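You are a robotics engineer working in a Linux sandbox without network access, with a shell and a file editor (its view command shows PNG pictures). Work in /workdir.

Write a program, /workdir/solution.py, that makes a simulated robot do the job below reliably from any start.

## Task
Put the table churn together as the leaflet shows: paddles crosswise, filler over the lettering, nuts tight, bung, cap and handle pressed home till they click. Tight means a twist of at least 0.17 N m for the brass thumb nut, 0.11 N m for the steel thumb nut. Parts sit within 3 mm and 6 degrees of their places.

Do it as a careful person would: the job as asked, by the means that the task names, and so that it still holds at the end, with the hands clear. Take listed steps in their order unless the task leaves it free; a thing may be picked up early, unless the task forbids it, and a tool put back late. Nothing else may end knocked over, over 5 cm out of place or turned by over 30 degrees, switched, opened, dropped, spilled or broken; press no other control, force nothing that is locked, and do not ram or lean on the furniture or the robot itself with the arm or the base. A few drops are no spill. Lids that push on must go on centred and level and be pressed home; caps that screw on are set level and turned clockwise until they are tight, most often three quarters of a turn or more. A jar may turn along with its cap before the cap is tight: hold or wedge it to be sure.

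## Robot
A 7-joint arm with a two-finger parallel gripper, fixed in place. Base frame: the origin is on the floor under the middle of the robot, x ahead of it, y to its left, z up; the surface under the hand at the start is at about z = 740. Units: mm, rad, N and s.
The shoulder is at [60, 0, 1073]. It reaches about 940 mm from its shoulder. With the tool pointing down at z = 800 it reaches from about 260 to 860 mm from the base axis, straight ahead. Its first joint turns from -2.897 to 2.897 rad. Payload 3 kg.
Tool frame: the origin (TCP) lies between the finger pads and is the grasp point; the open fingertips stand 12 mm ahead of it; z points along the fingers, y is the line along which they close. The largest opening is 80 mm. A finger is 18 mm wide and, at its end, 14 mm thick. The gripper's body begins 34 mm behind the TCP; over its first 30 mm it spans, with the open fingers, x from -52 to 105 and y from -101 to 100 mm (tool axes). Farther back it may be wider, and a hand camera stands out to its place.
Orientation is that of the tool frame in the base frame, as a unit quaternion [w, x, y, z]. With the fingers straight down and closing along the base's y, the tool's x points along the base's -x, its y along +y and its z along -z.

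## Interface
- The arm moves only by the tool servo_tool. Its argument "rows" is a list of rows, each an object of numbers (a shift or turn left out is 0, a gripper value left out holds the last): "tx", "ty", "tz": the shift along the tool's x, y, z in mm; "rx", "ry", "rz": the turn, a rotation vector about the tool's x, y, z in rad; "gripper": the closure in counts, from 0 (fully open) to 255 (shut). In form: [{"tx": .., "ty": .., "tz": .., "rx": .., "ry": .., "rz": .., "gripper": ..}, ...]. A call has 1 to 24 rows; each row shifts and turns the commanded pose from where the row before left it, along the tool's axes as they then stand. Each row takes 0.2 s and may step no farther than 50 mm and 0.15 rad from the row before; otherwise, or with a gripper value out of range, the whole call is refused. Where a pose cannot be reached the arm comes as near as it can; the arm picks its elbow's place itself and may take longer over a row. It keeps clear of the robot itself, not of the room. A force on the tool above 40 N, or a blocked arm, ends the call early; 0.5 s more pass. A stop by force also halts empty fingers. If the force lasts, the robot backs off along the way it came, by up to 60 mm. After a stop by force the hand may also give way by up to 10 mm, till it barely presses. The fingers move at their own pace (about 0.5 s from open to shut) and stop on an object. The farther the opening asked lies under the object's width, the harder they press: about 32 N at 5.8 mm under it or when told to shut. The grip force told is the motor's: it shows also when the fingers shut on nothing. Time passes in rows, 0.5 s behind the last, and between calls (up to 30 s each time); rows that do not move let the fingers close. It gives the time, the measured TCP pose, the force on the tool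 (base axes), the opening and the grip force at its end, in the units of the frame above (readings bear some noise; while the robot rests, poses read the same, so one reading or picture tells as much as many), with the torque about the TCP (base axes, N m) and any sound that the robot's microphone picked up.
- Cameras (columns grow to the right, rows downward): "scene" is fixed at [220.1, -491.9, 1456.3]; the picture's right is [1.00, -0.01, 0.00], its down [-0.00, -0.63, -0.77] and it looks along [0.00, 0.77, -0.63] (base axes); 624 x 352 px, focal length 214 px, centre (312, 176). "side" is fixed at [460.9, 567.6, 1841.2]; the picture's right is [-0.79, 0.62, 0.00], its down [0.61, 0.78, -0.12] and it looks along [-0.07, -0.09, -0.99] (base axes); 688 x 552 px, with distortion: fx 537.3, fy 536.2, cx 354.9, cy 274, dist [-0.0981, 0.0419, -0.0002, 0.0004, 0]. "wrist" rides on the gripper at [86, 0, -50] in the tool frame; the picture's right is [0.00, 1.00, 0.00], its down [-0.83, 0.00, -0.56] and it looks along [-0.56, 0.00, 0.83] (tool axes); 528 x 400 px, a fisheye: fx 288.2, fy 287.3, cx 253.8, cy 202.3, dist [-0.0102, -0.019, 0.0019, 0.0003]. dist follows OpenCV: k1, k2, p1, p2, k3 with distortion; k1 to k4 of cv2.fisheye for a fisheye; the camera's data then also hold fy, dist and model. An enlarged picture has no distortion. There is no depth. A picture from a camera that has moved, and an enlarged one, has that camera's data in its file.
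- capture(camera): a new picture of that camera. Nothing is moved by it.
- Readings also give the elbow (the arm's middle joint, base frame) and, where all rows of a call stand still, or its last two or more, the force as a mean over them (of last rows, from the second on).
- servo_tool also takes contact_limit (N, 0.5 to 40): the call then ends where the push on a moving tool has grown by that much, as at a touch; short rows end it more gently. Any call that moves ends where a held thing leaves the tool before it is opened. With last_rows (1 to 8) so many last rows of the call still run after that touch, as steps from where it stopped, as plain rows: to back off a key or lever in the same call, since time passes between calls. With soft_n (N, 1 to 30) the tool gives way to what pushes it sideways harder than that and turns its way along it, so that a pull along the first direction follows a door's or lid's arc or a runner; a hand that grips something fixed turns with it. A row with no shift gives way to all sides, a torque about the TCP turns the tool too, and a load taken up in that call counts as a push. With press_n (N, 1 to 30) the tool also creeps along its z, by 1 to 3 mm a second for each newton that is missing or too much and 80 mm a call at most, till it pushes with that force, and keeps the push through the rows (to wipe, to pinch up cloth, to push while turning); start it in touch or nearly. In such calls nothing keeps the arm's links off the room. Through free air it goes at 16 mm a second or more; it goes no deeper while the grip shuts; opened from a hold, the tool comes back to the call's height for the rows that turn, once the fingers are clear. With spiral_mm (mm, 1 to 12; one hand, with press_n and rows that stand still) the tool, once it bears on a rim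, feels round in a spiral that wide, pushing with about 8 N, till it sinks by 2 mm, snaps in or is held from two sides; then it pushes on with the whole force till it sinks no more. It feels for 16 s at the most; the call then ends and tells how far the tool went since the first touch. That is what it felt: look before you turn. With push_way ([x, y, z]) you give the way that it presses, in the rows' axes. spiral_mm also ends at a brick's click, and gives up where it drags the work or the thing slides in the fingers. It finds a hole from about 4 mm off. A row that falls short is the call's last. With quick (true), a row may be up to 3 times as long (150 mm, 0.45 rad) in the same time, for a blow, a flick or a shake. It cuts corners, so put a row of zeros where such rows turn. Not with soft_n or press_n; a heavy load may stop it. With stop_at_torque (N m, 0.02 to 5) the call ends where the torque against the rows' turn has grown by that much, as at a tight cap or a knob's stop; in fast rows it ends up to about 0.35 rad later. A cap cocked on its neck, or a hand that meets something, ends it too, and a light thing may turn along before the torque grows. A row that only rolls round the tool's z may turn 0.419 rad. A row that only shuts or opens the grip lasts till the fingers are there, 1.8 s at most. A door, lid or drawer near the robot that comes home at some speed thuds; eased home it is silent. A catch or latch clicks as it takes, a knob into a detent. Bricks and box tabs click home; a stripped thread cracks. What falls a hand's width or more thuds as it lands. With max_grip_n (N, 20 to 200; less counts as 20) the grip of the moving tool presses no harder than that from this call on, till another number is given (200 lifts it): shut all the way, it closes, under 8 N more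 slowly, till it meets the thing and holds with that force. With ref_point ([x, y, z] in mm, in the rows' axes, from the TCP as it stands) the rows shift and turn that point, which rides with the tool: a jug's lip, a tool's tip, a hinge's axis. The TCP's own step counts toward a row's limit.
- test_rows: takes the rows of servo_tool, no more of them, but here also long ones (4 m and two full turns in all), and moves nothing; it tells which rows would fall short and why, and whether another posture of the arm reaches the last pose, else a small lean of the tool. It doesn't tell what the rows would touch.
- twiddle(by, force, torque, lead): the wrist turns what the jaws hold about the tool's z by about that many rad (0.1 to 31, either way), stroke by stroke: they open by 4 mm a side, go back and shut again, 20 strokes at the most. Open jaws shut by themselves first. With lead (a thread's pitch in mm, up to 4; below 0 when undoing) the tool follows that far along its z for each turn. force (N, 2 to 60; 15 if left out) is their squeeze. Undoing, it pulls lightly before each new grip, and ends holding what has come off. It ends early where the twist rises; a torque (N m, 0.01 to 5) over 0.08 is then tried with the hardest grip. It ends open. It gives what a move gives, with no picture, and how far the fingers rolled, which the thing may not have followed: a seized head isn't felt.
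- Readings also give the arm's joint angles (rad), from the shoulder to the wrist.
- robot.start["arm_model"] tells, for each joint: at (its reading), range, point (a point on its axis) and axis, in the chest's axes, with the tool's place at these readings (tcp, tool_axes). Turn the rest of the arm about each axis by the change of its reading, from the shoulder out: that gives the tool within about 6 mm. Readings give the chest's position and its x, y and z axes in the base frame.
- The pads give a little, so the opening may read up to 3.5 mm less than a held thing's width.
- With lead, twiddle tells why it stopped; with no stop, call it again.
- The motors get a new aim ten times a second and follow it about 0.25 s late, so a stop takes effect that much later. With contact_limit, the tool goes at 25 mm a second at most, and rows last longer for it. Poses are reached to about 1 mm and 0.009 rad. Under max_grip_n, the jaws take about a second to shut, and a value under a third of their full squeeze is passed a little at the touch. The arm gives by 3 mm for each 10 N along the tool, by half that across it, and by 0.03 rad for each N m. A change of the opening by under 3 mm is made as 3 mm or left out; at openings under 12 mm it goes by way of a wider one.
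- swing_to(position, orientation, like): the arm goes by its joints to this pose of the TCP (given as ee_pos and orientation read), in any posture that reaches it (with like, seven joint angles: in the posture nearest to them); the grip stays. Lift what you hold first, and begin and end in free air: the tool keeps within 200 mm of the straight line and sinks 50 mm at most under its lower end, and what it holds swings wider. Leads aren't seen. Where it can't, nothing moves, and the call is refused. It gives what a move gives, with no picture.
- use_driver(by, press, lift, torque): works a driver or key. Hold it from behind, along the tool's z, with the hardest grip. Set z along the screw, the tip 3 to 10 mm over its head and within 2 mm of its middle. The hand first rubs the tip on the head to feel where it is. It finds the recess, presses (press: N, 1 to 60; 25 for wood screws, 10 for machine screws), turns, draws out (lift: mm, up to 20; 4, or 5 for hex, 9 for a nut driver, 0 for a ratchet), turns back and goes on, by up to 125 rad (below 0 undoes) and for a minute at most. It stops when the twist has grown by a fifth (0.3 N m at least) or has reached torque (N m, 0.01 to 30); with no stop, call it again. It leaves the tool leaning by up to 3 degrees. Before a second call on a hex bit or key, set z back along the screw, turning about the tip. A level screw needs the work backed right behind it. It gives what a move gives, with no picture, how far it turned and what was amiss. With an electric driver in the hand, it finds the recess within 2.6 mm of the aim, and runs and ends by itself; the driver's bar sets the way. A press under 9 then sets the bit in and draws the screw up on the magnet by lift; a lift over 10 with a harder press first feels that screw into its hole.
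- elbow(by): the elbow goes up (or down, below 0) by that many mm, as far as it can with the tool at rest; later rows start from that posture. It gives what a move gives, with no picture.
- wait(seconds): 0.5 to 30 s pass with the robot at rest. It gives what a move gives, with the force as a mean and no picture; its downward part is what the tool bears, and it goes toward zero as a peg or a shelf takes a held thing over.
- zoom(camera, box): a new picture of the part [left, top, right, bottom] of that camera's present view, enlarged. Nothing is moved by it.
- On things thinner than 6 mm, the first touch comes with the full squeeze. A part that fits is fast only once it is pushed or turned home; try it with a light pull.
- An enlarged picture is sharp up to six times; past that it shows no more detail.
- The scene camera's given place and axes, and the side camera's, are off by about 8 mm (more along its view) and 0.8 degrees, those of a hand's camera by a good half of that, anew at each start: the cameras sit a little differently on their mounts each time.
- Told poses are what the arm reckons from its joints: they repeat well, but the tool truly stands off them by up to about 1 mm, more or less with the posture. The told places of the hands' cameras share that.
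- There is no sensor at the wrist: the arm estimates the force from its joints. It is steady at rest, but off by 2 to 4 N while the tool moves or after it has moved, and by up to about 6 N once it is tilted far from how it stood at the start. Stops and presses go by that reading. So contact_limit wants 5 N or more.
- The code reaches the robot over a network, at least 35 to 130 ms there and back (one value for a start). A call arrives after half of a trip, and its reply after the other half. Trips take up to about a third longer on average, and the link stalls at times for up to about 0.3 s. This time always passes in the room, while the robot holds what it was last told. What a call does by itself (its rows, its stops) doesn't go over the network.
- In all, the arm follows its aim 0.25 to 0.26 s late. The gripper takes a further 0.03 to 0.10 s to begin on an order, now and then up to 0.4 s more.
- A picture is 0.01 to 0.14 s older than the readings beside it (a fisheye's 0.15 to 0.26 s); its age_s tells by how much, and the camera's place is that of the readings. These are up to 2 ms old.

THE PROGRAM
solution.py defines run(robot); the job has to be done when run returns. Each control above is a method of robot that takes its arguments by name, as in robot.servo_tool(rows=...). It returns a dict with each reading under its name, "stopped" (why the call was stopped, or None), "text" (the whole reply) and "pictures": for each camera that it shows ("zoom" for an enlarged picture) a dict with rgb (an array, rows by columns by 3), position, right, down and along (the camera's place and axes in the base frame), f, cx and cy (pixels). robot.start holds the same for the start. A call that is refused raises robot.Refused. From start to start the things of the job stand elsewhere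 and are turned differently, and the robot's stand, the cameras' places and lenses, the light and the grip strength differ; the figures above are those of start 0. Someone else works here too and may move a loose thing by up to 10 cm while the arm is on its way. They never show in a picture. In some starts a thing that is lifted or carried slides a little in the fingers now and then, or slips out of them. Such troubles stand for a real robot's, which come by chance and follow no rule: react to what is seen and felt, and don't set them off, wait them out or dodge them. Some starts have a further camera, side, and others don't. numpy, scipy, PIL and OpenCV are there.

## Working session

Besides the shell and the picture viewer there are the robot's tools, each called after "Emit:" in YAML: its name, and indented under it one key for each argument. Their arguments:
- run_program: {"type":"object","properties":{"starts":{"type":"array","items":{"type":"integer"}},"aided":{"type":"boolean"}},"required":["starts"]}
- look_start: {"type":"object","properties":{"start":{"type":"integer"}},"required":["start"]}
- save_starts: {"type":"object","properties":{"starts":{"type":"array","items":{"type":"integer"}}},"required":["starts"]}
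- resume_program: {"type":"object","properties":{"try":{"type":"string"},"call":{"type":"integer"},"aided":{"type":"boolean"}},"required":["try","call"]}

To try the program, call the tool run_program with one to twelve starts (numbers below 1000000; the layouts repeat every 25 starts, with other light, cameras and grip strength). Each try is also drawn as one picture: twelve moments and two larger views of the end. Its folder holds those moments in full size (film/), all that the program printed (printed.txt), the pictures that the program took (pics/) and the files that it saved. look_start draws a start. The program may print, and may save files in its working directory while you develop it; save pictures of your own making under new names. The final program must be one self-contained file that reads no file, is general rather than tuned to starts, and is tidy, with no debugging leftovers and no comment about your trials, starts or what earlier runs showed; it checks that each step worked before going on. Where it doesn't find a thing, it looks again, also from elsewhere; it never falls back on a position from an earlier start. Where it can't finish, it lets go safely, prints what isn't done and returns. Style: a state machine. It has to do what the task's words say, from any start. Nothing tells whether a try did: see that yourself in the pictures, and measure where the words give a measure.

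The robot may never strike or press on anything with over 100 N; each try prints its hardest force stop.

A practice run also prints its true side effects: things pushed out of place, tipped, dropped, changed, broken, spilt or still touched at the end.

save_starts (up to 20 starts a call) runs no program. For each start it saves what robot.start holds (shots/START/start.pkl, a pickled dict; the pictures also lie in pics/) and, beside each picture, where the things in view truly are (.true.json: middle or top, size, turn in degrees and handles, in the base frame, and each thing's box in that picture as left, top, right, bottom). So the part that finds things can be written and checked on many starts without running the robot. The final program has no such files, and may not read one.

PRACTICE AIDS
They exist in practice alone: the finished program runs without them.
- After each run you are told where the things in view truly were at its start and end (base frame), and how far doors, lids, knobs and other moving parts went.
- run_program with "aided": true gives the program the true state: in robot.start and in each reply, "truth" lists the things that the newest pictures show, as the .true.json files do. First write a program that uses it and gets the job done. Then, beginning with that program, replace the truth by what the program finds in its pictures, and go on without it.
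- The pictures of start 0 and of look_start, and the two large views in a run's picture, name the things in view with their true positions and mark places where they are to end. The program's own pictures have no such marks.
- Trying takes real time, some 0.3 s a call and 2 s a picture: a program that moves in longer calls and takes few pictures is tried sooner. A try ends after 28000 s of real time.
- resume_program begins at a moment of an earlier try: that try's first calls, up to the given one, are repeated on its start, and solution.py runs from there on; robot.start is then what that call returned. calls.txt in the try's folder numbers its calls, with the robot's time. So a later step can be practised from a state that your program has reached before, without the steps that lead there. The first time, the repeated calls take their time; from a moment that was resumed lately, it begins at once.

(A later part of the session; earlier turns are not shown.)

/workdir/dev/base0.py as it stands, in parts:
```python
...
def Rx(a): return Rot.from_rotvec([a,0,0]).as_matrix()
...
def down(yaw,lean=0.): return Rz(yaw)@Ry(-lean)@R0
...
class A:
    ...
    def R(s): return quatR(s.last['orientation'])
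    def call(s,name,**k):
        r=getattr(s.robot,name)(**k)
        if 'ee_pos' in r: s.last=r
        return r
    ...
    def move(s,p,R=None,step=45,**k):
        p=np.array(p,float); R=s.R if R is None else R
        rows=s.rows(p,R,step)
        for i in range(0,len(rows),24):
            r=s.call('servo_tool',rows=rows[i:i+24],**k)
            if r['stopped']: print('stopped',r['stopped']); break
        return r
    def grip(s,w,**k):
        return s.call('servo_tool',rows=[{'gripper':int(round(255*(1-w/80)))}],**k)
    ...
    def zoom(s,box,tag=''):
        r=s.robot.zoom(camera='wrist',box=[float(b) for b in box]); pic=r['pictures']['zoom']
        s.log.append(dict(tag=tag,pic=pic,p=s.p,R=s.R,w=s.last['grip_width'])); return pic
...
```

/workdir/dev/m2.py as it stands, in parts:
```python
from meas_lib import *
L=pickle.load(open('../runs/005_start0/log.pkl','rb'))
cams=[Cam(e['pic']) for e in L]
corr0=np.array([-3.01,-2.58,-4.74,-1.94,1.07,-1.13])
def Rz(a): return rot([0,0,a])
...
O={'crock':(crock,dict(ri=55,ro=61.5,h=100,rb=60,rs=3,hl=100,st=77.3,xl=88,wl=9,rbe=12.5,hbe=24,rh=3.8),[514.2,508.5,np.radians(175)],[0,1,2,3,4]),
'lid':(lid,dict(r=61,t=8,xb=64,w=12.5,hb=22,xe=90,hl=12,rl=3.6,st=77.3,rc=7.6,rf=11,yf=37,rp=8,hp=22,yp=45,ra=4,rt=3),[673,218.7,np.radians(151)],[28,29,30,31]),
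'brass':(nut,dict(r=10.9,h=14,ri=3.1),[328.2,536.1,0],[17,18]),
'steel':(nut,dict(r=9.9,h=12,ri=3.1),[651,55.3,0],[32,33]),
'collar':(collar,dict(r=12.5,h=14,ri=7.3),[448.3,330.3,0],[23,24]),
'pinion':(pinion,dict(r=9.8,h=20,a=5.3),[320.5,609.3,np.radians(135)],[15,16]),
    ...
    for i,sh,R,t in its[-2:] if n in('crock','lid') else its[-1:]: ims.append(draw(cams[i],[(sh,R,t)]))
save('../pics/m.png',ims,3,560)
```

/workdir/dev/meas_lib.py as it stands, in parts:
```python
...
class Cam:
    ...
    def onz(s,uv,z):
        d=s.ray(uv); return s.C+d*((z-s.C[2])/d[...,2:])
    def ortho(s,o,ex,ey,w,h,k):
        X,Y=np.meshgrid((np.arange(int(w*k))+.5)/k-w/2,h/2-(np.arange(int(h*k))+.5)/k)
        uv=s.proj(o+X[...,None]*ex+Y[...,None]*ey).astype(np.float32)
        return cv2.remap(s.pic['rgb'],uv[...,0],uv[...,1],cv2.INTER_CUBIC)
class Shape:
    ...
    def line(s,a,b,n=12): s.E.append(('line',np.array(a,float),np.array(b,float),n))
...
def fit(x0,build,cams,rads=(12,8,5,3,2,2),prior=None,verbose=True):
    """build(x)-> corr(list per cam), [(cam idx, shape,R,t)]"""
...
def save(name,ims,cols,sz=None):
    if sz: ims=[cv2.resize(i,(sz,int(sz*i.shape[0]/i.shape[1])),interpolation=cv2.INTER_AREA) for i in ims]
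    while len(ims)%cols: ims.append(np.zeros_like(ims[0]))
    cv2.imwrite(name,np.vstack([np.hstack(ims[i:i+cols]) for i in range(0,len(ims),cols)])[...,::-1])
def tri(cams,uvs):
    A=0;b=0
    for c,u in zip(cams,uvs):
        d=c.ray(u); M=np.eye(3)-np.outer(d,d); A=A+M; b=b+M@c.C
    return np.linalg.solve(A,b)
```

View /workdir/pics/m.png

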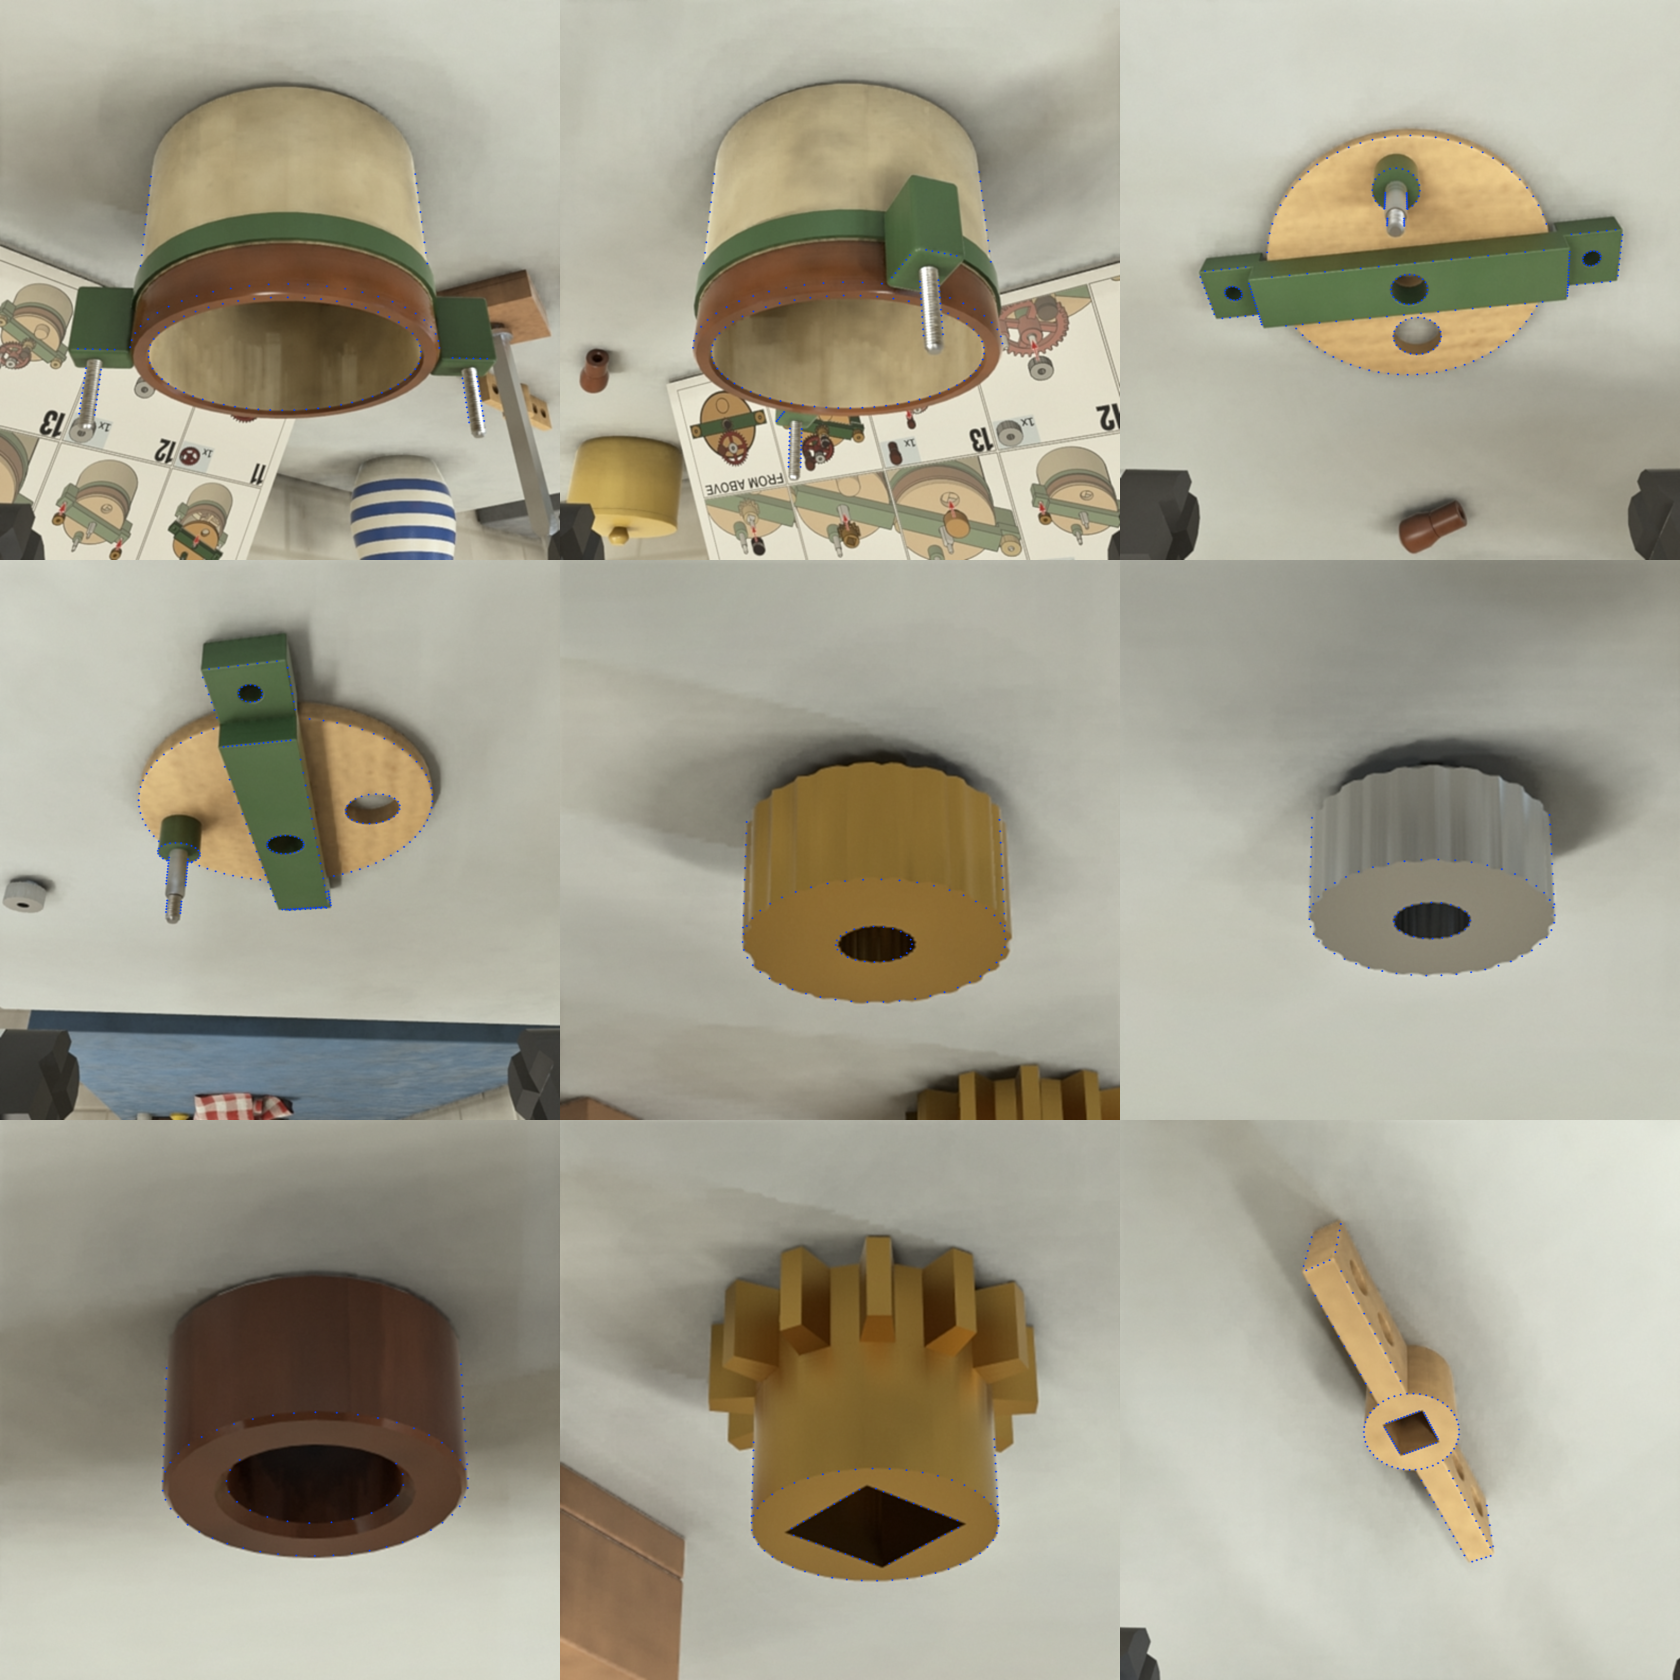

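```bash
cd /workdir/dev; cat > m3.py <<'E'
src=open('m2.py').read().split("x0=list(corr0)")[0]; exec(src)
O['crock'][1].update(h=102,ri=55.5,ro=62.5,hl=99,rb=62,hbe=26)
O['lid'][1].update(xb=66,w=13,yp=46,rp=9,r=62)
x0=list(corr0); idx={}
for n,(f,d,p,v) in O.items(): idx[n]=len(x0); x0+=[p[0],p[1],p[2]*100]+list(d.values())
x0=np.array(x0)
def one(n,x,zt=739.):
    f,d,p,v=O[n]; dd=dict(zip(d,x[3:])); sh=f(dd); return [(i,sh,Rz(x[2]/100),np.array([x[0],x[1],zt])) for i in v],dd
names=['crock','lid','paddle','steel','pinion']
for n in names:
    f,d,p,v=O[n]; sl=slice(idx[n],idx[n]+3+len(d))
    x0[sl]=fit(x0[sl],lambda x:([corr0]*len(cams),one(n,x)[0]),cams,prior=np.r_[3,3,3,[2.]*len(d)],verbose=False)
def build(x):
    it=[]
    for n in names: it+=one(n,x[idx[n]:idx[n]+3+len(O[n][1])])[0]
    return [x[:6]]*len(cams),it
x=fit(x0,build,cams,rads=(4,3,2),prior=np.full(len(x0),5.))
print(np.round(x[:6],2))
for n in names: 
    xx=x[idx[n]:idx[n]+3+len(O[n][1])]; print(n,np.round(xx[:3],2),{k:round(float(v),2) for k,v in one(n,xx)[1].items()})
np.save('corr5.npy',x[:6])
E
time python3 m3.py
```

```text
median res 0.16480925391024948 3062
[-3.25 -2.13 -3.84 -0.31  2.39 -2.32]
crock [514.42 508.37 305.21] {'ri': 55.51, 'ro': 62.86, 'h': 97.94, 'rb': 62.59, 'rs': 2.92, 'hl': 98.3, 'st': 77.36, 'xl': 86.93, 'wl': 8.71, 'rbe': 12.62, 'hbe': 26.03, 'rh': 4.1}
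lid [673.13 218.78 263.52] {'r': 61.18, 't': 7.71, 'xb': 65.35, 'w': 12.83, 'hb': 21.67, 'xe': 89.09, 'hl': 11.7, 'rl': 3.68, 'st': 77.33, 'rc': 7.59, 'rf': 11.2, 'yf': 36.88, 'rp': 8.84, 'hp': 21.88, 'yp': 45.55, 'ra': 3.94, 'rt': 2.83}
paddle [175.71 626.57 231.82] {'r': 11.87, 'h': 23.87, 'a': 5.32, 'l': 49.23, 'w': 3.9}
steel [651.19  55.26  -0.  ] {'r': 10.37, 'h': 12.07, 'ri': 3.23}
pinion [320.39 609.34 235.62] {'r': 10.32, 'h': 19.69, 'a': 5.36}
real	0m14.284s
user	0m19.073s
sys	0m0.259s
```

```bash
cd /workdir/dev; cat > m4.py <<'E'
src=open('m3.py').read().split("x=fit(x0,build")[0]; exec(src)
pr=np.full(len(x0),5.)
def fix(n,k,v):
    i=idx[n]+3+list(O[n][1]).index(k); x0[i]=v; pr[i]=0.002
fix('lid','xe',90);fix('lid','st',78);fix('crock','st',78);fix('paddle','l',50)
x=fit(x0,build,cams,rads=(4,3,2),prior=pr)
print(np.round(x[:6],2))
for n in names: 
    xx=x[idx[n]:idx[n]+3+len(O[n][1])]; print(n,np.round(xx[:3],2),{k:round(float(v),2) for k,v in one(n,xx)[1].items()})
np.save('corr5.npy',x[:6])
E
python3 m4.py
cat > m5.py <<'E'
from meas_lib import *
L=pickle.load(open('../runs/005_start0/log.pkl','rb'))
corr=np.load('corr5.npy'); cams=[Cam(e['pic'],corr) for e in L]
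def grid(im,w,h,k,z0=0,st=5):
    im=im.copy(); ov=im.copy()
    for v in np.arange(-200,200,st):
        X=int((v+w/2)*k); Y=int((h/2-(v-z0))*k)
        cv2.line(ov,(X,0),(X,im.shape[0]),(0,0,255),1); cv2.line(ov,(0,Y),(im.shape[1],Y),(0,0,255),1)
        cv2.putText(im,str(v),(X+2,12),0,.4,(0,0,0)); cv2.putText(im,str(v),(2,Y-2),0,.4,(0,0,0))
    return cv2.addWeighted(im,.8,ov,.2,0)
def prof(i,base,zc,w,axis=(0,0,1),st=5):
    c=cams[i]; axis=np.array(axis,float); axis/=np.linalg.norm(axis); base=np.array(base,float); ex=np.cross(axis,c.C-base); ex/=np.linalg.norm(ex); k=520/w
    return grid(c.ortho(base+axis*zc,ex,axis,w,w,k),w,w,k,zc,st)[:519,:519]
def top(i,o,w,yaw=0,st=5):
    k=520/w; return grid(cams[i].ortho(np.array(o,float),np.array([np.cos(yaw),np.sin(yaw),0]),np.array([-np.sin(yaw),np.cos(yaw),0]),w,w,k),w,w,k,0,st)[:519,:519]
k=528/480; k2=528/380
def m1(x,y): return np.array([x%480,y%480])*k
def m2(x,y): return np.array([x%380,y%380])*k2
tip=tri([cams[i] for i in (7,8,9,10)],[m1(1719,842),m1(284,1335),m1(745,1277),m1(1210,1264)])
fl=tri([cams[i] for i in (10,11,5)],[m1(1212,1104),m1(1700,1221),m1(718,623)])
print(tip,fl,np.linalg.norm(tip-fl)); ax=tip-fl
cap=cams[19].onz(m2(968,577),739+14); bung=cams[21].onz(m2(1731,573),739+23); print(cap,bung)
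h0=tri([cams[35],cams[36]],[m1(257,1080),m1(630,1105)]); print('handle',h0)
yaw=np.radians(174); 
wc=cams[25].onz(m1(260,254),739+18); print(wc)
ims=[prof(7,tip,-15,40,ax),prof(11,fl,0,50,ax),prof(20,[*cap[:2],739],10,32),prof(22,[*bung[:2],739],12,44),prof(16,[320.4,609.2,739],10,36),top(25,[*wc[:2],739+8],76,np.radians(-122))]
save('../pics/m.png',ims,3)
E
python3 m5.py
```

```text
median res 0.17827164623583613 2954
[-3.53 -1.99 -6.34  0.45  3.36 -2.94]
crock [514.37 508.44 305.33] {'ri': 55.95, 'ro': 62.5, 'h': 98.13, 'rb': 63.12, 'rs': 2.93, 'hl': 98.54, 'st': 78.0, 'xl': 87.56, 'wl': 8.83, 'rbe': 12.74, 'hbe': 25.53, 'rh': 4.12}
lid [673.1  218.78 263.61] {'r': 61.77, 't': 7.56, 'xb': 65.98, 'w': 12.96, 'hb': 21.68, 'xe': 90.0, 'hl': 11.57, 'rl': 3.71, 'st': 78.0, 'rc': 7.67, 'rf': 11.3, 'yf': 37.23, 'rp': 8.93, 'hp': 21.88, 'yp': 45.99, 'ra': 3.98, 'rt': 2.85}
paddle [175.71 626.57 231.93] {'r': 12.0, 'h': 24.06, 'a': 5.38, 'l': 50.0, 'w': 3.93}
steel [ 6.5125e+02  5.5200e+01 -7.0000e-02] {'r': 10.53, 'h': 12.18, 'ri': 3.27}
pinion [320.45 609.21 235.69] {'r': 10.46, 'h': 19.98, 'a': 5.43}
[377.54622912 631.9795468  896.0196147 ] [383.92018437 635.20658026 765.69532752] 130.5199635236904
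[254.70630521 508.53060779 753.        ] [252.57225331 422.7021143  762.        ]
handle [749.42232693 380.54444984 745.71680585]
[510.38085581 283.90961998 757.        ]
```

View /workdir/pics/m.png

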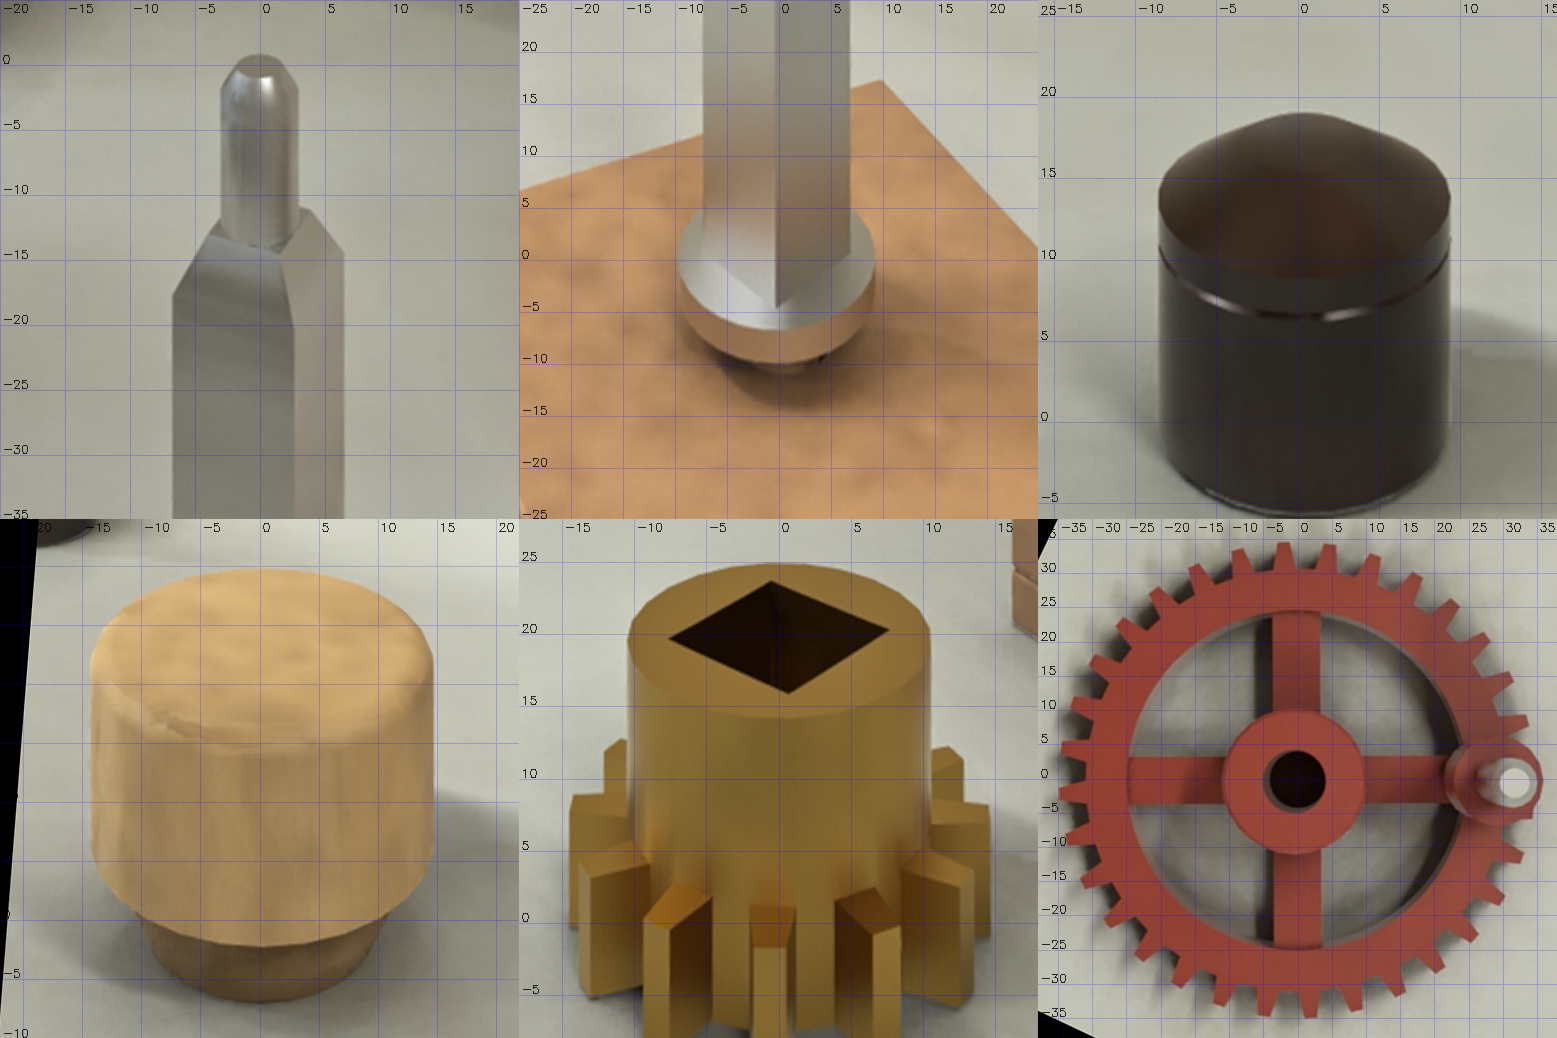

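```bash
cd /workdir; cat > dev/e3.py <<'E'
def run(robot):
    a=A(robot)
    def side(tag,size):
        s=robot.start['pictures']['side']; c=a.p-a.R[:,2]*(size/2-40); d=c-s['position']; z=d@s['along']
        u=s['cx']+s['f']*(d@s['right'])/z; v=s['cy']+s['f']*(d@s['down'])/z; h=s['f']*size/2/z
        pic=robot.zoom(camera='side',box=[float(x) for x in (u-h,v-h*.8,u+h,v+h*.8)])['pictures']['zoom']
        a.log.append(dict(tag=tag,pic=pic,p=a.p,R=a.R,w=a.last['grip_width']))
    a.move([440,520,1100],down(0.9,np.radians(45)))
    a.move([461,568,1150],down(0.9,np.radians(90))); a.call('wait',seconds=1); side('flat',330)
    a.grip(20); side('flat20',150)
    a.move([461,568,1150],a.R@Rz(np.pi/2)); a.call('wait',seconds=1); side('edge',330); side('edge2',150)
    print(a.last['joint angles'])
    a.move([461,568,1150],down(0.9,np.radians(90)))
    a.move([440,520,1100],down(0.9,np.radians(45)))
    a.move([450,350,1000],down(0.6,0)); 
    for w in (80,40,20,0):
        a.grip(w); a.zoom([254-150,250,254+150,399] if w>30 else [254-70,255,254+70,395],'f%d'%w)
    a.grip(80)
    # positioning
    a.call('wait',seconds=2); cp=a.p; cR=a.R; rng=np.random.default_rng(0); p0=cp.copy()
    for i in range(36):
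        d=rng.normal(size=3); d*=[20,5,2,1,0.5,0][i//6]/np.linalg.norm(d)
        if i>=30: d=np.array([0,0,-4.])
        t=cR.T@d; cp=cp+d
        r=a.call('servo_tool',rows=[dict(tx=float(t[0]),ty=float(t[1]),tz=float(t[2]))]); e0=a.p-cp
        r=a.call('wait',seconds=1); e1=a.p-cp
        r=a.call('wait',seconds=2); e2=a.p-cp
        print(np.round(d,1),np.round(e0,1),np.round(e1,1),np.round(e2,1),r['wrist_force'])
    a.save()
E
cat dev/base0.py dev/e3.py > solution.py
```

```text
(no output)
```

Emit:
run_program:
  starts: [0]
  aided: true

```text
start 0: the program ran to its end; ended at 206 s after 131 calls; force stops 0; side effects: none; picture: runs/006_start0/film.png
truly, at the start (base frame, mm): churn crock middle [515.0, 509.0, 804.0], turned 175.0 degrees; churn spindle middle [382.0, 635.0, 821.0], turned -47.0 degrees; churn paddle middle [330.0, 786.0, 752.0], turned -46.0 degrees; churn paddle middle [176.0, 628.0, 752.0], turned 133.0 degrees; paddle collar middle [449.0, 331.0, 747.0], turned 157.0 degrees; churn lid middle [674.0, 219.0, 767.0], turned 151.0 degrees; churn pinion middle [321.0, 610.0, 750.0], turned 135.0 degrees; crank wheel middle [510.0, 284.0, 760.0], turned -122.0 degrees; brass thumb nut middle [329.0, 537.0, 747.0], turned -165.0 degrees; brass thumb nut middle [419.0, 373.0, 747.0], turned 63.0 degrees; spindle cap middle [255.0, 510.0, 748.0], turned -86.0 degrees; steel thumb nut middle [651.0, 56.0, 746.0], turned -98.0 degrees; crank handle middle [770.0, 379.0, 750.0], turned 174.0 degrees; filler bung middle [253.0, 424.0, 752.0], turned -74.0 degrees
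truly, at the end (base frame, mm): churn crock middle [515.0, 509.0, 804.0], turned 175.0 degrees; churn spindle middle [382.0, 635.0, 821.0], turned -47.0 degrees; churn paddle middle [330.0, 786.0, 752.0], turned -46.0 degrees; churn paddle middle [176.0, 628.0, 752.0], turned 133.0 degrees; paddle collar middle [449.0, 331.0, 747.0], turned 157.0 degrees; churn lid middle [674.0, 219.0, 767.0], turned 151.0 degrees; churn pinion middle [321.0, 610.0, 750.0], turned 135.0 degrees; crank wheel middle [510.0, 284.0, 760.0], turned -122.0 degrees; brass thumb nut middle [329.0, 537.0, 747.0], turned -165.0 degrees; brass thumb nut middle [419.0, 373.0, 747.0], turned 63.0 degrees; spindle cap middle [255.0, 510.0, 748.0], turned -86.0 degrees; steel thumb nut middle [651.0, 56.0, 746.0], turned -98.0 degrees; crank handle middle [770.0, 379.0, 750.0], turned 174.0 degrees; filler bung middle [253.0, 424.0, 752.0], turned -74.0 degrees; spindle holder middle [385.0, 637.0, 749.0], turned -62.0 degrees
 [ 0.3  0.3 -0.6] [ 0.3 -0.  -0.8] [ 0.3 -0.  -0.8] [0.4, -0.7, -1.0]
[ 4.4 -2.1  1.1] [ 0.6  0.1 -0.2] [ 0.7  0.1 -0.2] [ 0.7  0.1 -0.2] [-0.4, 0.9, -0.6]
[ 3.8  0.4 -3.2] [ 0.3  0.5 -0.3] [ 0.2  0.6 -0.2] [ 0.2  0.6 -0.2] [-1.6, 0.7, 0.2]
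[-4.4 -2.2  1. ] [ 0.9  0.2 -0.4] [ 0.3  0.4 -0.2] [ 0.3  0.4 -0.2] [0.0, 0.0, -1.2]
[-4.8 -1.  -0.8] [ 0.7  0.3 -0.8] [ 0.7  0.5 -0.7] [ 0.7  0.5 -0.7] [1.3, -1.2, -2.1]
[4.  1.6 2.6] [ 0.4  0.1 -0.2] [ 0.3  0.3 -0.3] [ 0.3  0.3 -0.3] [-1.8, 0.9, -1.1]
[-1.3 -0.3  1.5] [0.3 0.5 0.1] [ 0.3  0.5 -0.4] [ 0.3  0.5 -0.4] [-0.8, 0.6, -1.2]
[ 1.2 -1.   1.2] [ 0.2  0.1 -0.7] [ 0.2  0.1 -0.7] [ 0.2  0.1 -0.7] [0.6, 2.0, -1.4]
[1.7 1.  0.3] [ 0.   0.4 -1.1] [ 0.1  0.3 -1.1] [ 0.1  0.3 -1.1] [-0.8, 0.3, -0.9]
[-0.3  1.2  1.6] [ 0.3  0.3 -0.3] [ 0.4  0.4 -0.3] [ 0.4  0.4 -0.3] [-0.4, -0.1, -1.5]
[1.6 1.2 0.3] [-0.   0.5 -0.7] [-0.   0.5 -0.7] [-0.   0.5 -0.7] [-0.9, 0.8, -1.6]
[-1.8 -0.   1. ] [ 0.5  0.3 -0.6] [ 0.6  0.4 -0.6] [ 0.6  0.4 -0.6] [0.3, 1.1, -1.0]
[-0.9  0.3  0.3] [ 0.4  0.1 -0.8] [ 0.4  0.1 -0.8] [ 0.5  0.1 -0.8] [0.8, 1.5, -1.6]
[ 0.5 -0.8 -0.4] [ 0.1  0.9 -0.4] [-0.   0.9 -0.4] [-0.   0.9 -0.4] [1.0, 1.6, -1.5]
[-0.2 -0.5  0.8] [ 0.3  0.5 -0.3] [ 0.3  0.5 -0.4] [ 0.3  0.5 -0.4] [0.6, 0.2, -1.9]
[-0.8  0.5 -0.4] [-0.1 -0.1  0.1] [-0.1 -0.1 -0. ] [-0.1 -0.1 -0. ] [0.5, -0.1, -2.0]
[0.7 0.6 0.3] [ 0.   0.2 -0.3] [ 0.   0.2 -0.3] [ 0.   0.2 -0.3] [1.3, -0.1, -0.8]
[-1.   0.   0.3] [ 0.1 -0.  -0.5] [ 0.2 -0.  -0.5] [ 0.2 -0.  -0.5] [1.6, 0.1, 0.1]
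[ 0.2 -0.1  0.4] [-0.2  0.1 -0.7] [-0.1  0.3  0.1] [-0.1  0.3  0.1] [1.3, 1.4, -1.0]
[-0.4 -0.2  0.3] [ 0.3  0.5 -0.2] [ 0.3  0.5 -0.2] [ 0.3  0.5 -0.2] [1.4, 1.3, -1.0]
[0.  0.5 0. ] [ 0.3  0.  -0.2] [ 0.3  0.  -0.2] [ 0.3  0.  -0.2] [1.4, 1.4, -1.0]
[-0.2 -0.1 -0.4] [0.5 0.2 0.2] [0.5 0.2 0.2] [0.5 0.2 0.2] [1.3, 1.4, -0.9]
[-0.4  0.2  0.2] [-0.1  0.  -0.2] [-0.1  0.  -0.2] [-0.1  0.  -0.2] [0.0, 0.2, -0.6]
[ 0.3 -0.2  0.4] [-0.4  0.2 -0.6] [-0.4  0.2 -0.6] [-0.4  0.2 -0.6] [0.0, 0.2, -0.6]
[ 0.  0. -4.] [ 0.2  0.1 -0.2] [ 0.1  0.  -0.2] [ 0.2  0.  -0.2] [-0.4, 1.2, 0.7]
[ 0.  0. -4.] [ 0.2  0.2 -0.1] [ 0.2  0.2 -0.2] [ 0.2  0.2 -0.2] [-0.9, 1.0, 0.3]
[ 0.  0. -4.] [ 0.4  0.  -0.9] [ 0.3  0.  -0.8] [ 0.3  0.  -0.8] [0.6, -0.3, 0.1]
[ 0.  0. -4.] [ 0.6  0.1 -0.6] [ 0.5  0.  -0.4] [ 0.5  0.  -0.4] [-1.3, 0.3, -0.4]
[ 0.  0. -4.] [ 0.4  0.1 -0.1] [ 0.4  0.  -0.1] [ 0.4  0.  -0.1] [-0.9, 0.7, 0.8]
[ 0.  0. -4.] [ 0.4  0.4 -0.5] [ 0.5  0.2 -0.4] [ 0.5  0.2 -0.4] [-0.4, 0.5, 2.3]
```

```bash
cd /workdir/dev; head -1 ../runs/006_start0/printed.txt; cat > m6.py <<'E'
src=open('m5.py').read().split("def prof")[0].replace('005_','006_').replace("cams=[Cam(e['pic'],corr) for e in L]","cams=[Cam(e['pic']) for e in L]"); exec(src)
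ims=[]
for i,ax,w in ((0,1,300),(2,0,300),(1,1,120),(3,0,120)):
    e=L[i]; k=640/w; R=e['R']; zc=-(w/2-30)
    im=cams[i].ortho(e['p']+R[:,2]*zc,R[:,ax],R[:,2],w,w,k)
    ims.append(grid(im,w,w,k,zc,20 if w>200 else 10)[:639,:639])
save('../pics/m.png',ims,2)
save('../pics/m1.png',[L[i]['pic']['rgb'] for i in (4,5,6,7)],4,400)
E
python3 m6.py
```

```text
[-0.38, 1.489, 1.707, 2.105, -2.854, 0.845, 2.07]
```

View /workdir/pics/m.png

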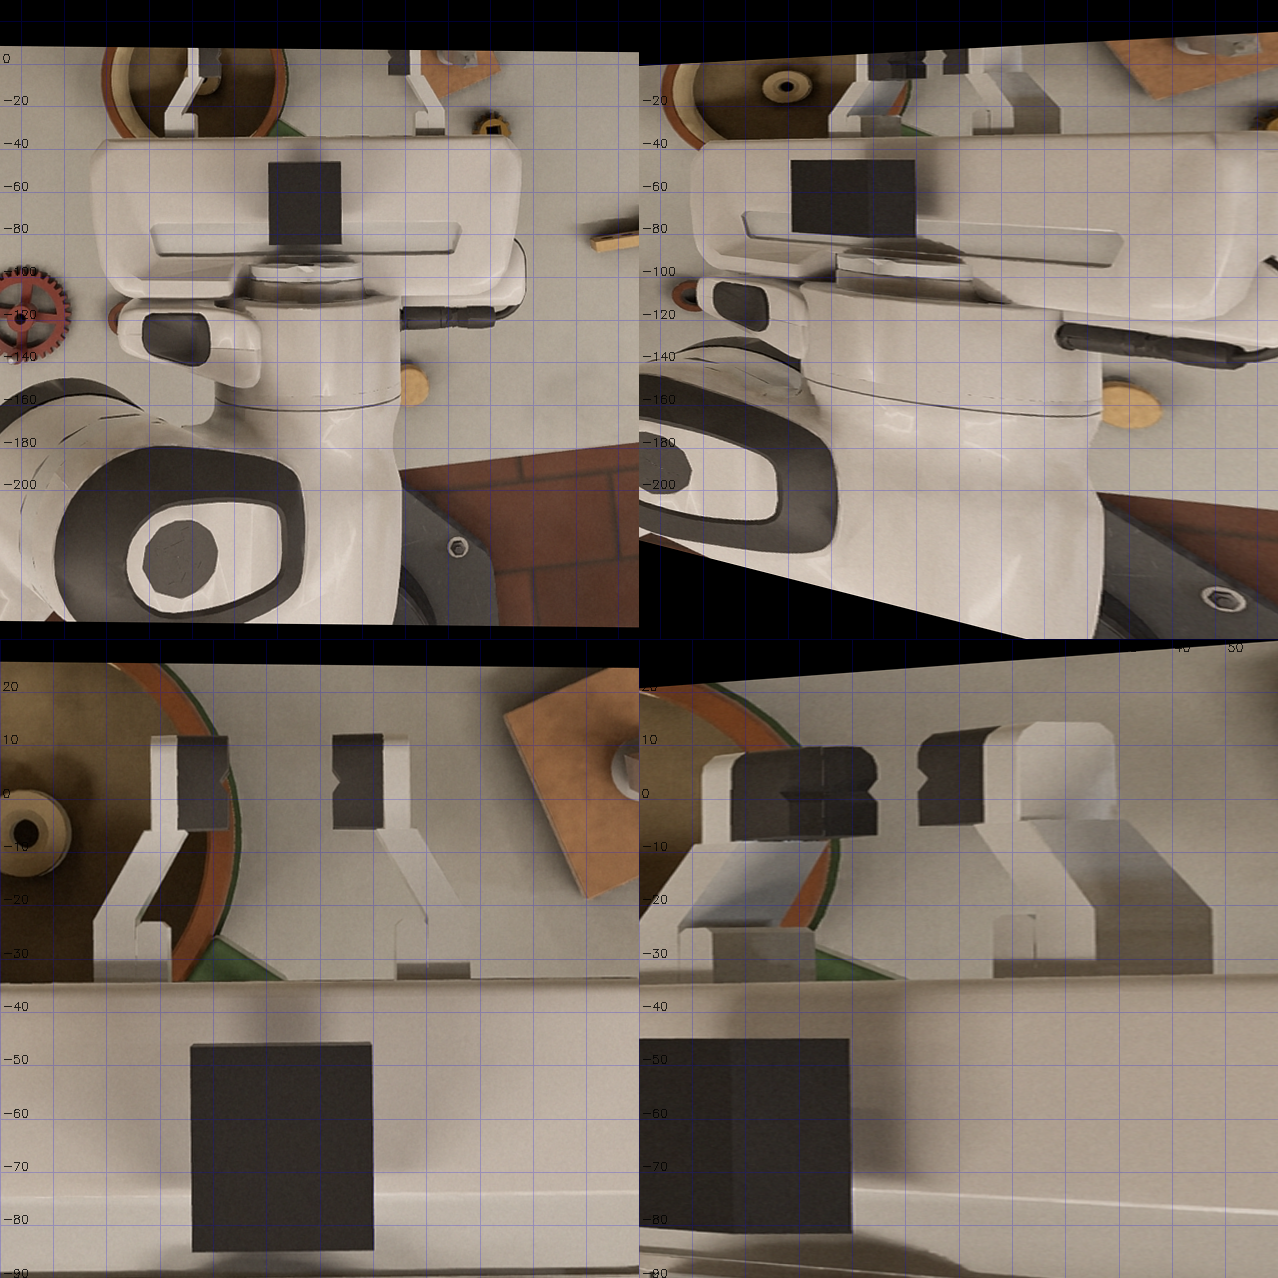

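View /workdir/pics/m1.png

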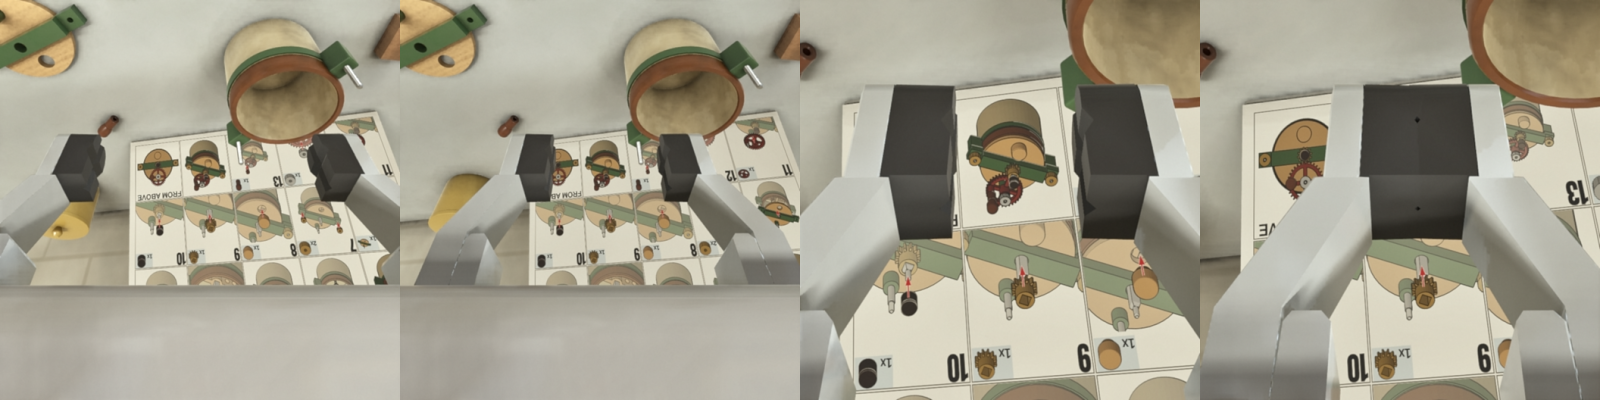

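```bash
cd /workdir; python3 - <<'E'
import pickle, numpy as np
from scipy.spatial.transform import Rotation as Rot
np.set_printoptions(suppress=True,linewidth=150)
L=pickle.load(open('runs/005_start0/log.pkl','rb'))
a=np.arctan2(0.5624,0.8269)
M=np.array([[0,1,0],[-np.cos(a),0,-np.sin(a)],[-np.sin(a),0,np.cos(a)]]).T
for i,e in enumerate(L[:37:3]):
    w=e['pic']; Rc=np.array([w['right'],w['down'],w['along']]).T
    Rt=Rc@M.T
    print(e['tag'],np.round(e['p']),np.round(w['position']-Rt@[86,0,-50]-e['p'],1))
o=[]
for s in range(25):
    st=pickle.load(open(f'shots/{s}/start.pkl','rb')); w=st['pictures']['wrist']; m=st['arm_model']
    Rt=np.array([w['right'],w['down'],w['along']]).T@M.T
    o.append(np.r_[Rt.T@(w['position']-st['ee_pos']), np.array(m['tcp'])+st['chest position']-st['ee_pos']])
print(np.round(np.mean(o,0),2),np.round(np.std(o,0),2))
E
cat > dev/e4.py <<'E'
def run(robot):
    a=A(robot)
    a.move([560,130,1000],down(0.25,0)); a.grip(0)
    a.move([560,130,800],down(0.25,0))
    spot=np.array([560,110.])
    for yaw,lean,roll,z in [(0,0,0,760),(0,15,0,770),(0,25,0,790),(0,35,0,800),(0,45,0,820),(0,0,20,780),(0,0,30,790),(0,0,-30,790),(1.2,0,0,790),(2.4,0,0,790),(3.1,-30,0,780),(3.1,-45,0,790),(3.1,-55,0,800),(3.1,-65,0,810)]:
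        R=down(0.22+yaw,np.radians(lean))@Rx(np.radians(roll))
        a.move([*spot,840]); a.move([*spot,840],R); a.move([*spot,z],R); a.call('wait',seconds=0.5)
        r=a.move([*spot,735],R,step=4,contact_limit=6)
        r=a.call('wait',seconds=0.5)
        print(yaw,lean,roll,a.p,r['wrist_force'],r['moment'],r['joint angles'])
    print(r['text'])
    a.move([*spot,900])
E
cat dev/base0.py dev/e4.py > solution.py
```

```text
crock [ 508.  501. 1048.] [ 0.1 -0.5 -0.4]
crock [510. 351. 945.] [ 0.1 -1.  -0.2]
spindle [419. 525. 949.] [ 0.2 -0.9 -0.4]
sptip [380. 634. 954.] [-0.2 -0.8  0.1]
paddle [186. 666. 905.] [ 0.1 -0.8 -0.1]
pinion [313. 642. 948.] [ 0.2 -0.7  0. ]
brass [324. 507. 815.] [-0.2 -1.  -0.3]
bung [271. 464. 822.] [ 0.1 -0.7 -0.3]
collar [426. 312. 815.] [-0.1 -1.  -0.1]
wheel [473. 297. 828.] [-0.  -0.6 -0.4]
lid [645. 178. 908.] [-0.3 -0.9 -0.6]
steel [621.  53. 814.] [-0.5 -0.6 -0.3]
handle [760. 391. 849.] [-0.  -0.6 -0.3]
[ 85.94   0.14 -49.52   0.08  -0.1    0.04] [0.69 0.73 0.19 0.15 0.12 0.12]
```

Emit:
run_program:
  starts: [0]
  aided: true

```text
start 0: the program ran to its end; ended at 118 s after 92 calls; force stops 1, the hardest at 40 N; side effects: none; picture: runs/007_start0/film.png
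truly, at the start (base frame, mm): churn crock middle [515.0, 509.0, 804.0], turned 175.0 degrees; churn spindle middle [382.0, 635.0, 821.0], turned -47.0 degrees; churn paddle middle [330.0, 786.0, 752.0], turned -46.0 degrees; churn paddle middle [176.0, 628.0, 752.0], turned 133.0 degrees; paddle collar middle [449.0, 331.0, 747.0], turned 157.0 degrees; churn lid middle [674.0, 219.0, 767.0], turned 151.0 degrees; churn pinion middle [321.0, 610.0, 750.0], turned 135.0 degrees; crank wheel middle [510.0, 284.0, 760.0], turned -122.0 degrees; brass thumb nut middle [329.0, 537.0, 747.0], turned -165.0 degrees; brass thumb nut middle [419.0, 373.0, 747.0], turned 63.0 degrees; spindle cap middle [255.0, 510.0, 748.0], turned -86.0 degrees; steel thumb nut middle [651.0, 56.0, 746.0], turned -98.0 degrees; crank handle middle [770.0, 379.0, 750.0], turned 174.0 degrees; filler bung middle [253.0, 424.0, 752.0], turned -74.0 degrees
truly, at the end (base frame, mm): churn crock middle [515.0, 509.0, 804.0], turned 175.0 degrees; churn spindle middle [382.0, 635.0, 821.0], turned -47.0 degrees; churn paddle middle [330.0, 786.0, 752.0], turned -46.0 degrees; churn paddle middle [176.0, 628.0, 752.0], turned 133.0 degrees; paddle collar middle [449.0, 331.0, 747.0], turned 157.0 degrees; churn lid middle [674.0, 219.0, 767.0], turned 151.0 degrees; churn pinion middle [321.0, 610.0, 750.0], turned 135.0 degrees; crank wheel middle [510.0, 284.0, 760.0], turned -122.0 degrees; brass thumb nut middle [329.0, 537.0, 747.0], turned -165.0 degrees; brass thumb nut middle [419.0, 373.0, 747.0], turned 63.0 degrees; spindle cap middle [255.0, 510.0, 748.0], turned -86.0 degrees; steel thumb nut middle [651.0, 56.0, 746.0], turned -98.0 degrees; crank handle middle [770.0, 379.0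, 750.0], turned 174.0 degrees; filler bung middle [253.0, 424.0, 752.0], turned -74.0 degrees
 0.447, 0.01, 2.625, -0.002, -0.578, -0.009]
stopped stopped in row 8: the force on the tool changed by as much as was asked; the commanded pose now lies on the row's line, as far along as the tool got
0 0 20 [559.8 109.9 756.2] [-1.3, 0.6, 1.3] [0.04, -0.18, 0.03] [1.107, 0.747, -0.719, 2.279, 0.365, 0.379, -0.059]
stopped stopped in row 10: the force on the tool changed by as much as was asked; the commanded pose now lies on the row's line, as far along as the tool got
0 0 30 [559.9 109.7 757.5] [-1.4, 0.5, 1.6] [-0.04, 0.05, 0.09] [1.258, 0.859, -0.831, 2.253, 0.241, 0.443, 0.129]
stopped stopped in row 10: the force on the tool changed by as much as was asked; the commanded pose now lies on the row's line, as far along as the tool got
0 0 -30 [560.1 110.2 757.7] [1.1, 0.9, -0.7] [-0.08, 0.11, 0.27] [0.48, 0.606, -0.361, 2.164, 1.129, 0.822, -1.016]
stopped stopped in row 12: the force on the tool changed by as much as was asked; the commanded pose now lies on the row's line, as far along as the tool got
1.2 0 0 [559.6 110.3 752.1] [-0.6, -0.7, 1.1] [-0.12, -0.08, 0.03] [0.592, 0.572, -0.305, 2.285, 0.51, 0.347, -1.569]
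stopped stopped in row 12: the force on the tool changed by as much as was asked; the commanded pose now lies on the row's line, as far along as the tool got
2.4 0 0 [560.4 110.3 752.1] [-0.4, 0.0, -0.4] [-0.12, -0.03, -0.03] [0.421, 0.548, -0.162, 2.299, 0.274, 0.311, -2.599]
stopped stopped in row 9: the force on the tool changed by as much as was asked; the commanded pose now lies on the row's line, as far along as the tool got
3.1 -30 0 [560.1 109.3 754.7] [-0.8, 0.0, 0.7] [-0.18, 0.18, 0.13] [0.368, 0.656, -0.166, 2.51, -0.117, -0.546, -2.943]
3.1 -45 0 [568.4 112.8 798.4] [0.9, 0.3, 0.8] [-0.02, 0.24, 0.12] [0.393, 0.559, -0.171, 2.56, -0.054, -0.581, -2.99]
3.1 -55 0 [562.1 111.1 839.3] [0.6, 0.8, -1.0] [-0.09, -0.05, 0.12] [0.384, 0.431, -0.152, 2.635, -0.002, -0.569, -3.053]
3.1 -65 0 [560.6 110.7 840.3] [0.9, -0.4, -0.7] [-0.01, 0.1, 0.12] [0.396, 0.426, -0.166, 2.641, -0.009, -0.571, -3.044]
time_s: 116.5
ee_pos: [560.6, 110.7, 840.3]
orientation: [-0.024, 0.943, 0.085, 0.32]
wrist_force: [0.9, -0.4, -0.7]
mean force: [0.91, -0.34, -0.78]
moment: [-0.01, 0.1, 0.12]
grip_width: 0.0
grasp_force: 0.1
joint angles: [0.396, 0.426, -0.166, 2.641, -0.009, -0.571, -3.044]
elbow: [254.0, 66.0, 1327.0]
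chest position: [0.1, 0.0, 1073.1]
chest axes: [[1.0, 0.0, 0.0], [0.0, 1.0, 0.0], [0.0, 0.0, 1.0]]
stops so far: 1, the hardest at 40 N
```

```bash
cd /workdir; cut -c1-200 runs/007_start0/printed.txt | grep -v '^stopped' | head -14;  grep '^stopped' runs/007_start0/printed.txt | head -1
```

```text
0 0 0 [560.1 110.7 751.9] [0.7, 0.2, -0.3] [-0.16, 0.15, -0.02] [0.466, 0.553, -0.201, 2.295, 0.34, 0.318, -0.248]
0 15 0 [559.7 110.5 754. ] [1.1, 0.6, 0.4] [-0.15, 0.13, -0.05] [0.248, 0.557, 0.054, 2.423, 0.452, -0.11, -0.382]
0 25 0 [560.5 109.6 754.5] [-0.9, 0.9, 1.2] [-0.06, 0.05, 0.09] [0.012, 0.628, 0.274, 2.478, 0.375, -0.415, -0.407]
0 35 0 [561.1 110.6 805.1] [0.4, 0.9, 0.1] [-0.07, 0.16, 0.09] [0.241, 0.518, -0.033, 2.59, -0.037, -0.569, 0.031]
0 45 0 [562.7 110.2 832.5] [0.6, -0.4, -0.6] [0.1, 0.03, 0.37] [0.204, 0.447, 0.01, 2.625, -0.002, -0.578, -0.009]
0 0 20 [559.8 109.9 756.2] [-1.3, 0.6, 1.3] [0.04, -0.18, 0.03] [1.107, 0.747, -0.719, 2.279, 0.365, 0.379, -0.059]
0 0 30 [559.9 109.7 757.5] [-1.4, 0.5, 1.6] [-0.04, 0.05, 0.09] [1.258, 0.859, -0.831, 2.253, 0.241, 0.443, 0.129]
0 0 -30 [560.1 110.2 757.7] [1.1, 0.9, -0.7] [-0.08, 0.11, 0.27] [0.48, 0.606, -0.361, 2.164, 1.129, 0.822, -1.016]
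1.2 0 0 [559.6 110.3 752.1] [-0.6, -0.7, 1.1] [-0.12, -0.08, 0.03] [0.592, 0.572, -0.305, 2.285, 0.51, 0.347, -1.569]
2.4 0 0 [560.4 110.3 752.1] [-0.4, 0.0, -0.4] [-0.12, -0.03, -0.03] [0.421, 0.548, -0.162, 2.299, 0.274, 0.311, -2.599]
3.1 -30 0 [560.1 109.3 754.7] [-0.8, 0.0, 0.7] [-0.18, 0.18, 0.13] [0.368, 0.656, -0.166, 2.51, -0.117, -0.546, -2.943]
3.1 -45 0 [568.4 112.8 798.4] [0.9, 0.3, 0.8] [-0.02, 0.24, 0.12] [0.393, 0.559, -0.171, 2.56, -0.054, -0.581, -2.99]
3.1 -55 0 [562.1 111.1 839.3] [0.6, 0.8, -1.0] [-0.09, -0.05, 0.12] [0.384, 0.431, -0.152, 2.635, -0.002, -0.569, -3.053]
3.1 -65 0 [560.6 110.7 840.3] [0.9, -0.4, -0.7] [-0.01, 0.1, 0.12] [0.396, 0.426, -0.166, 2.641, -0.009, -0.571, -3.044]
stopped stopped in row 5: the force on the tool changed by as much as was asked; the commanded pose now lies on the row's line, as far along as the tool got
```

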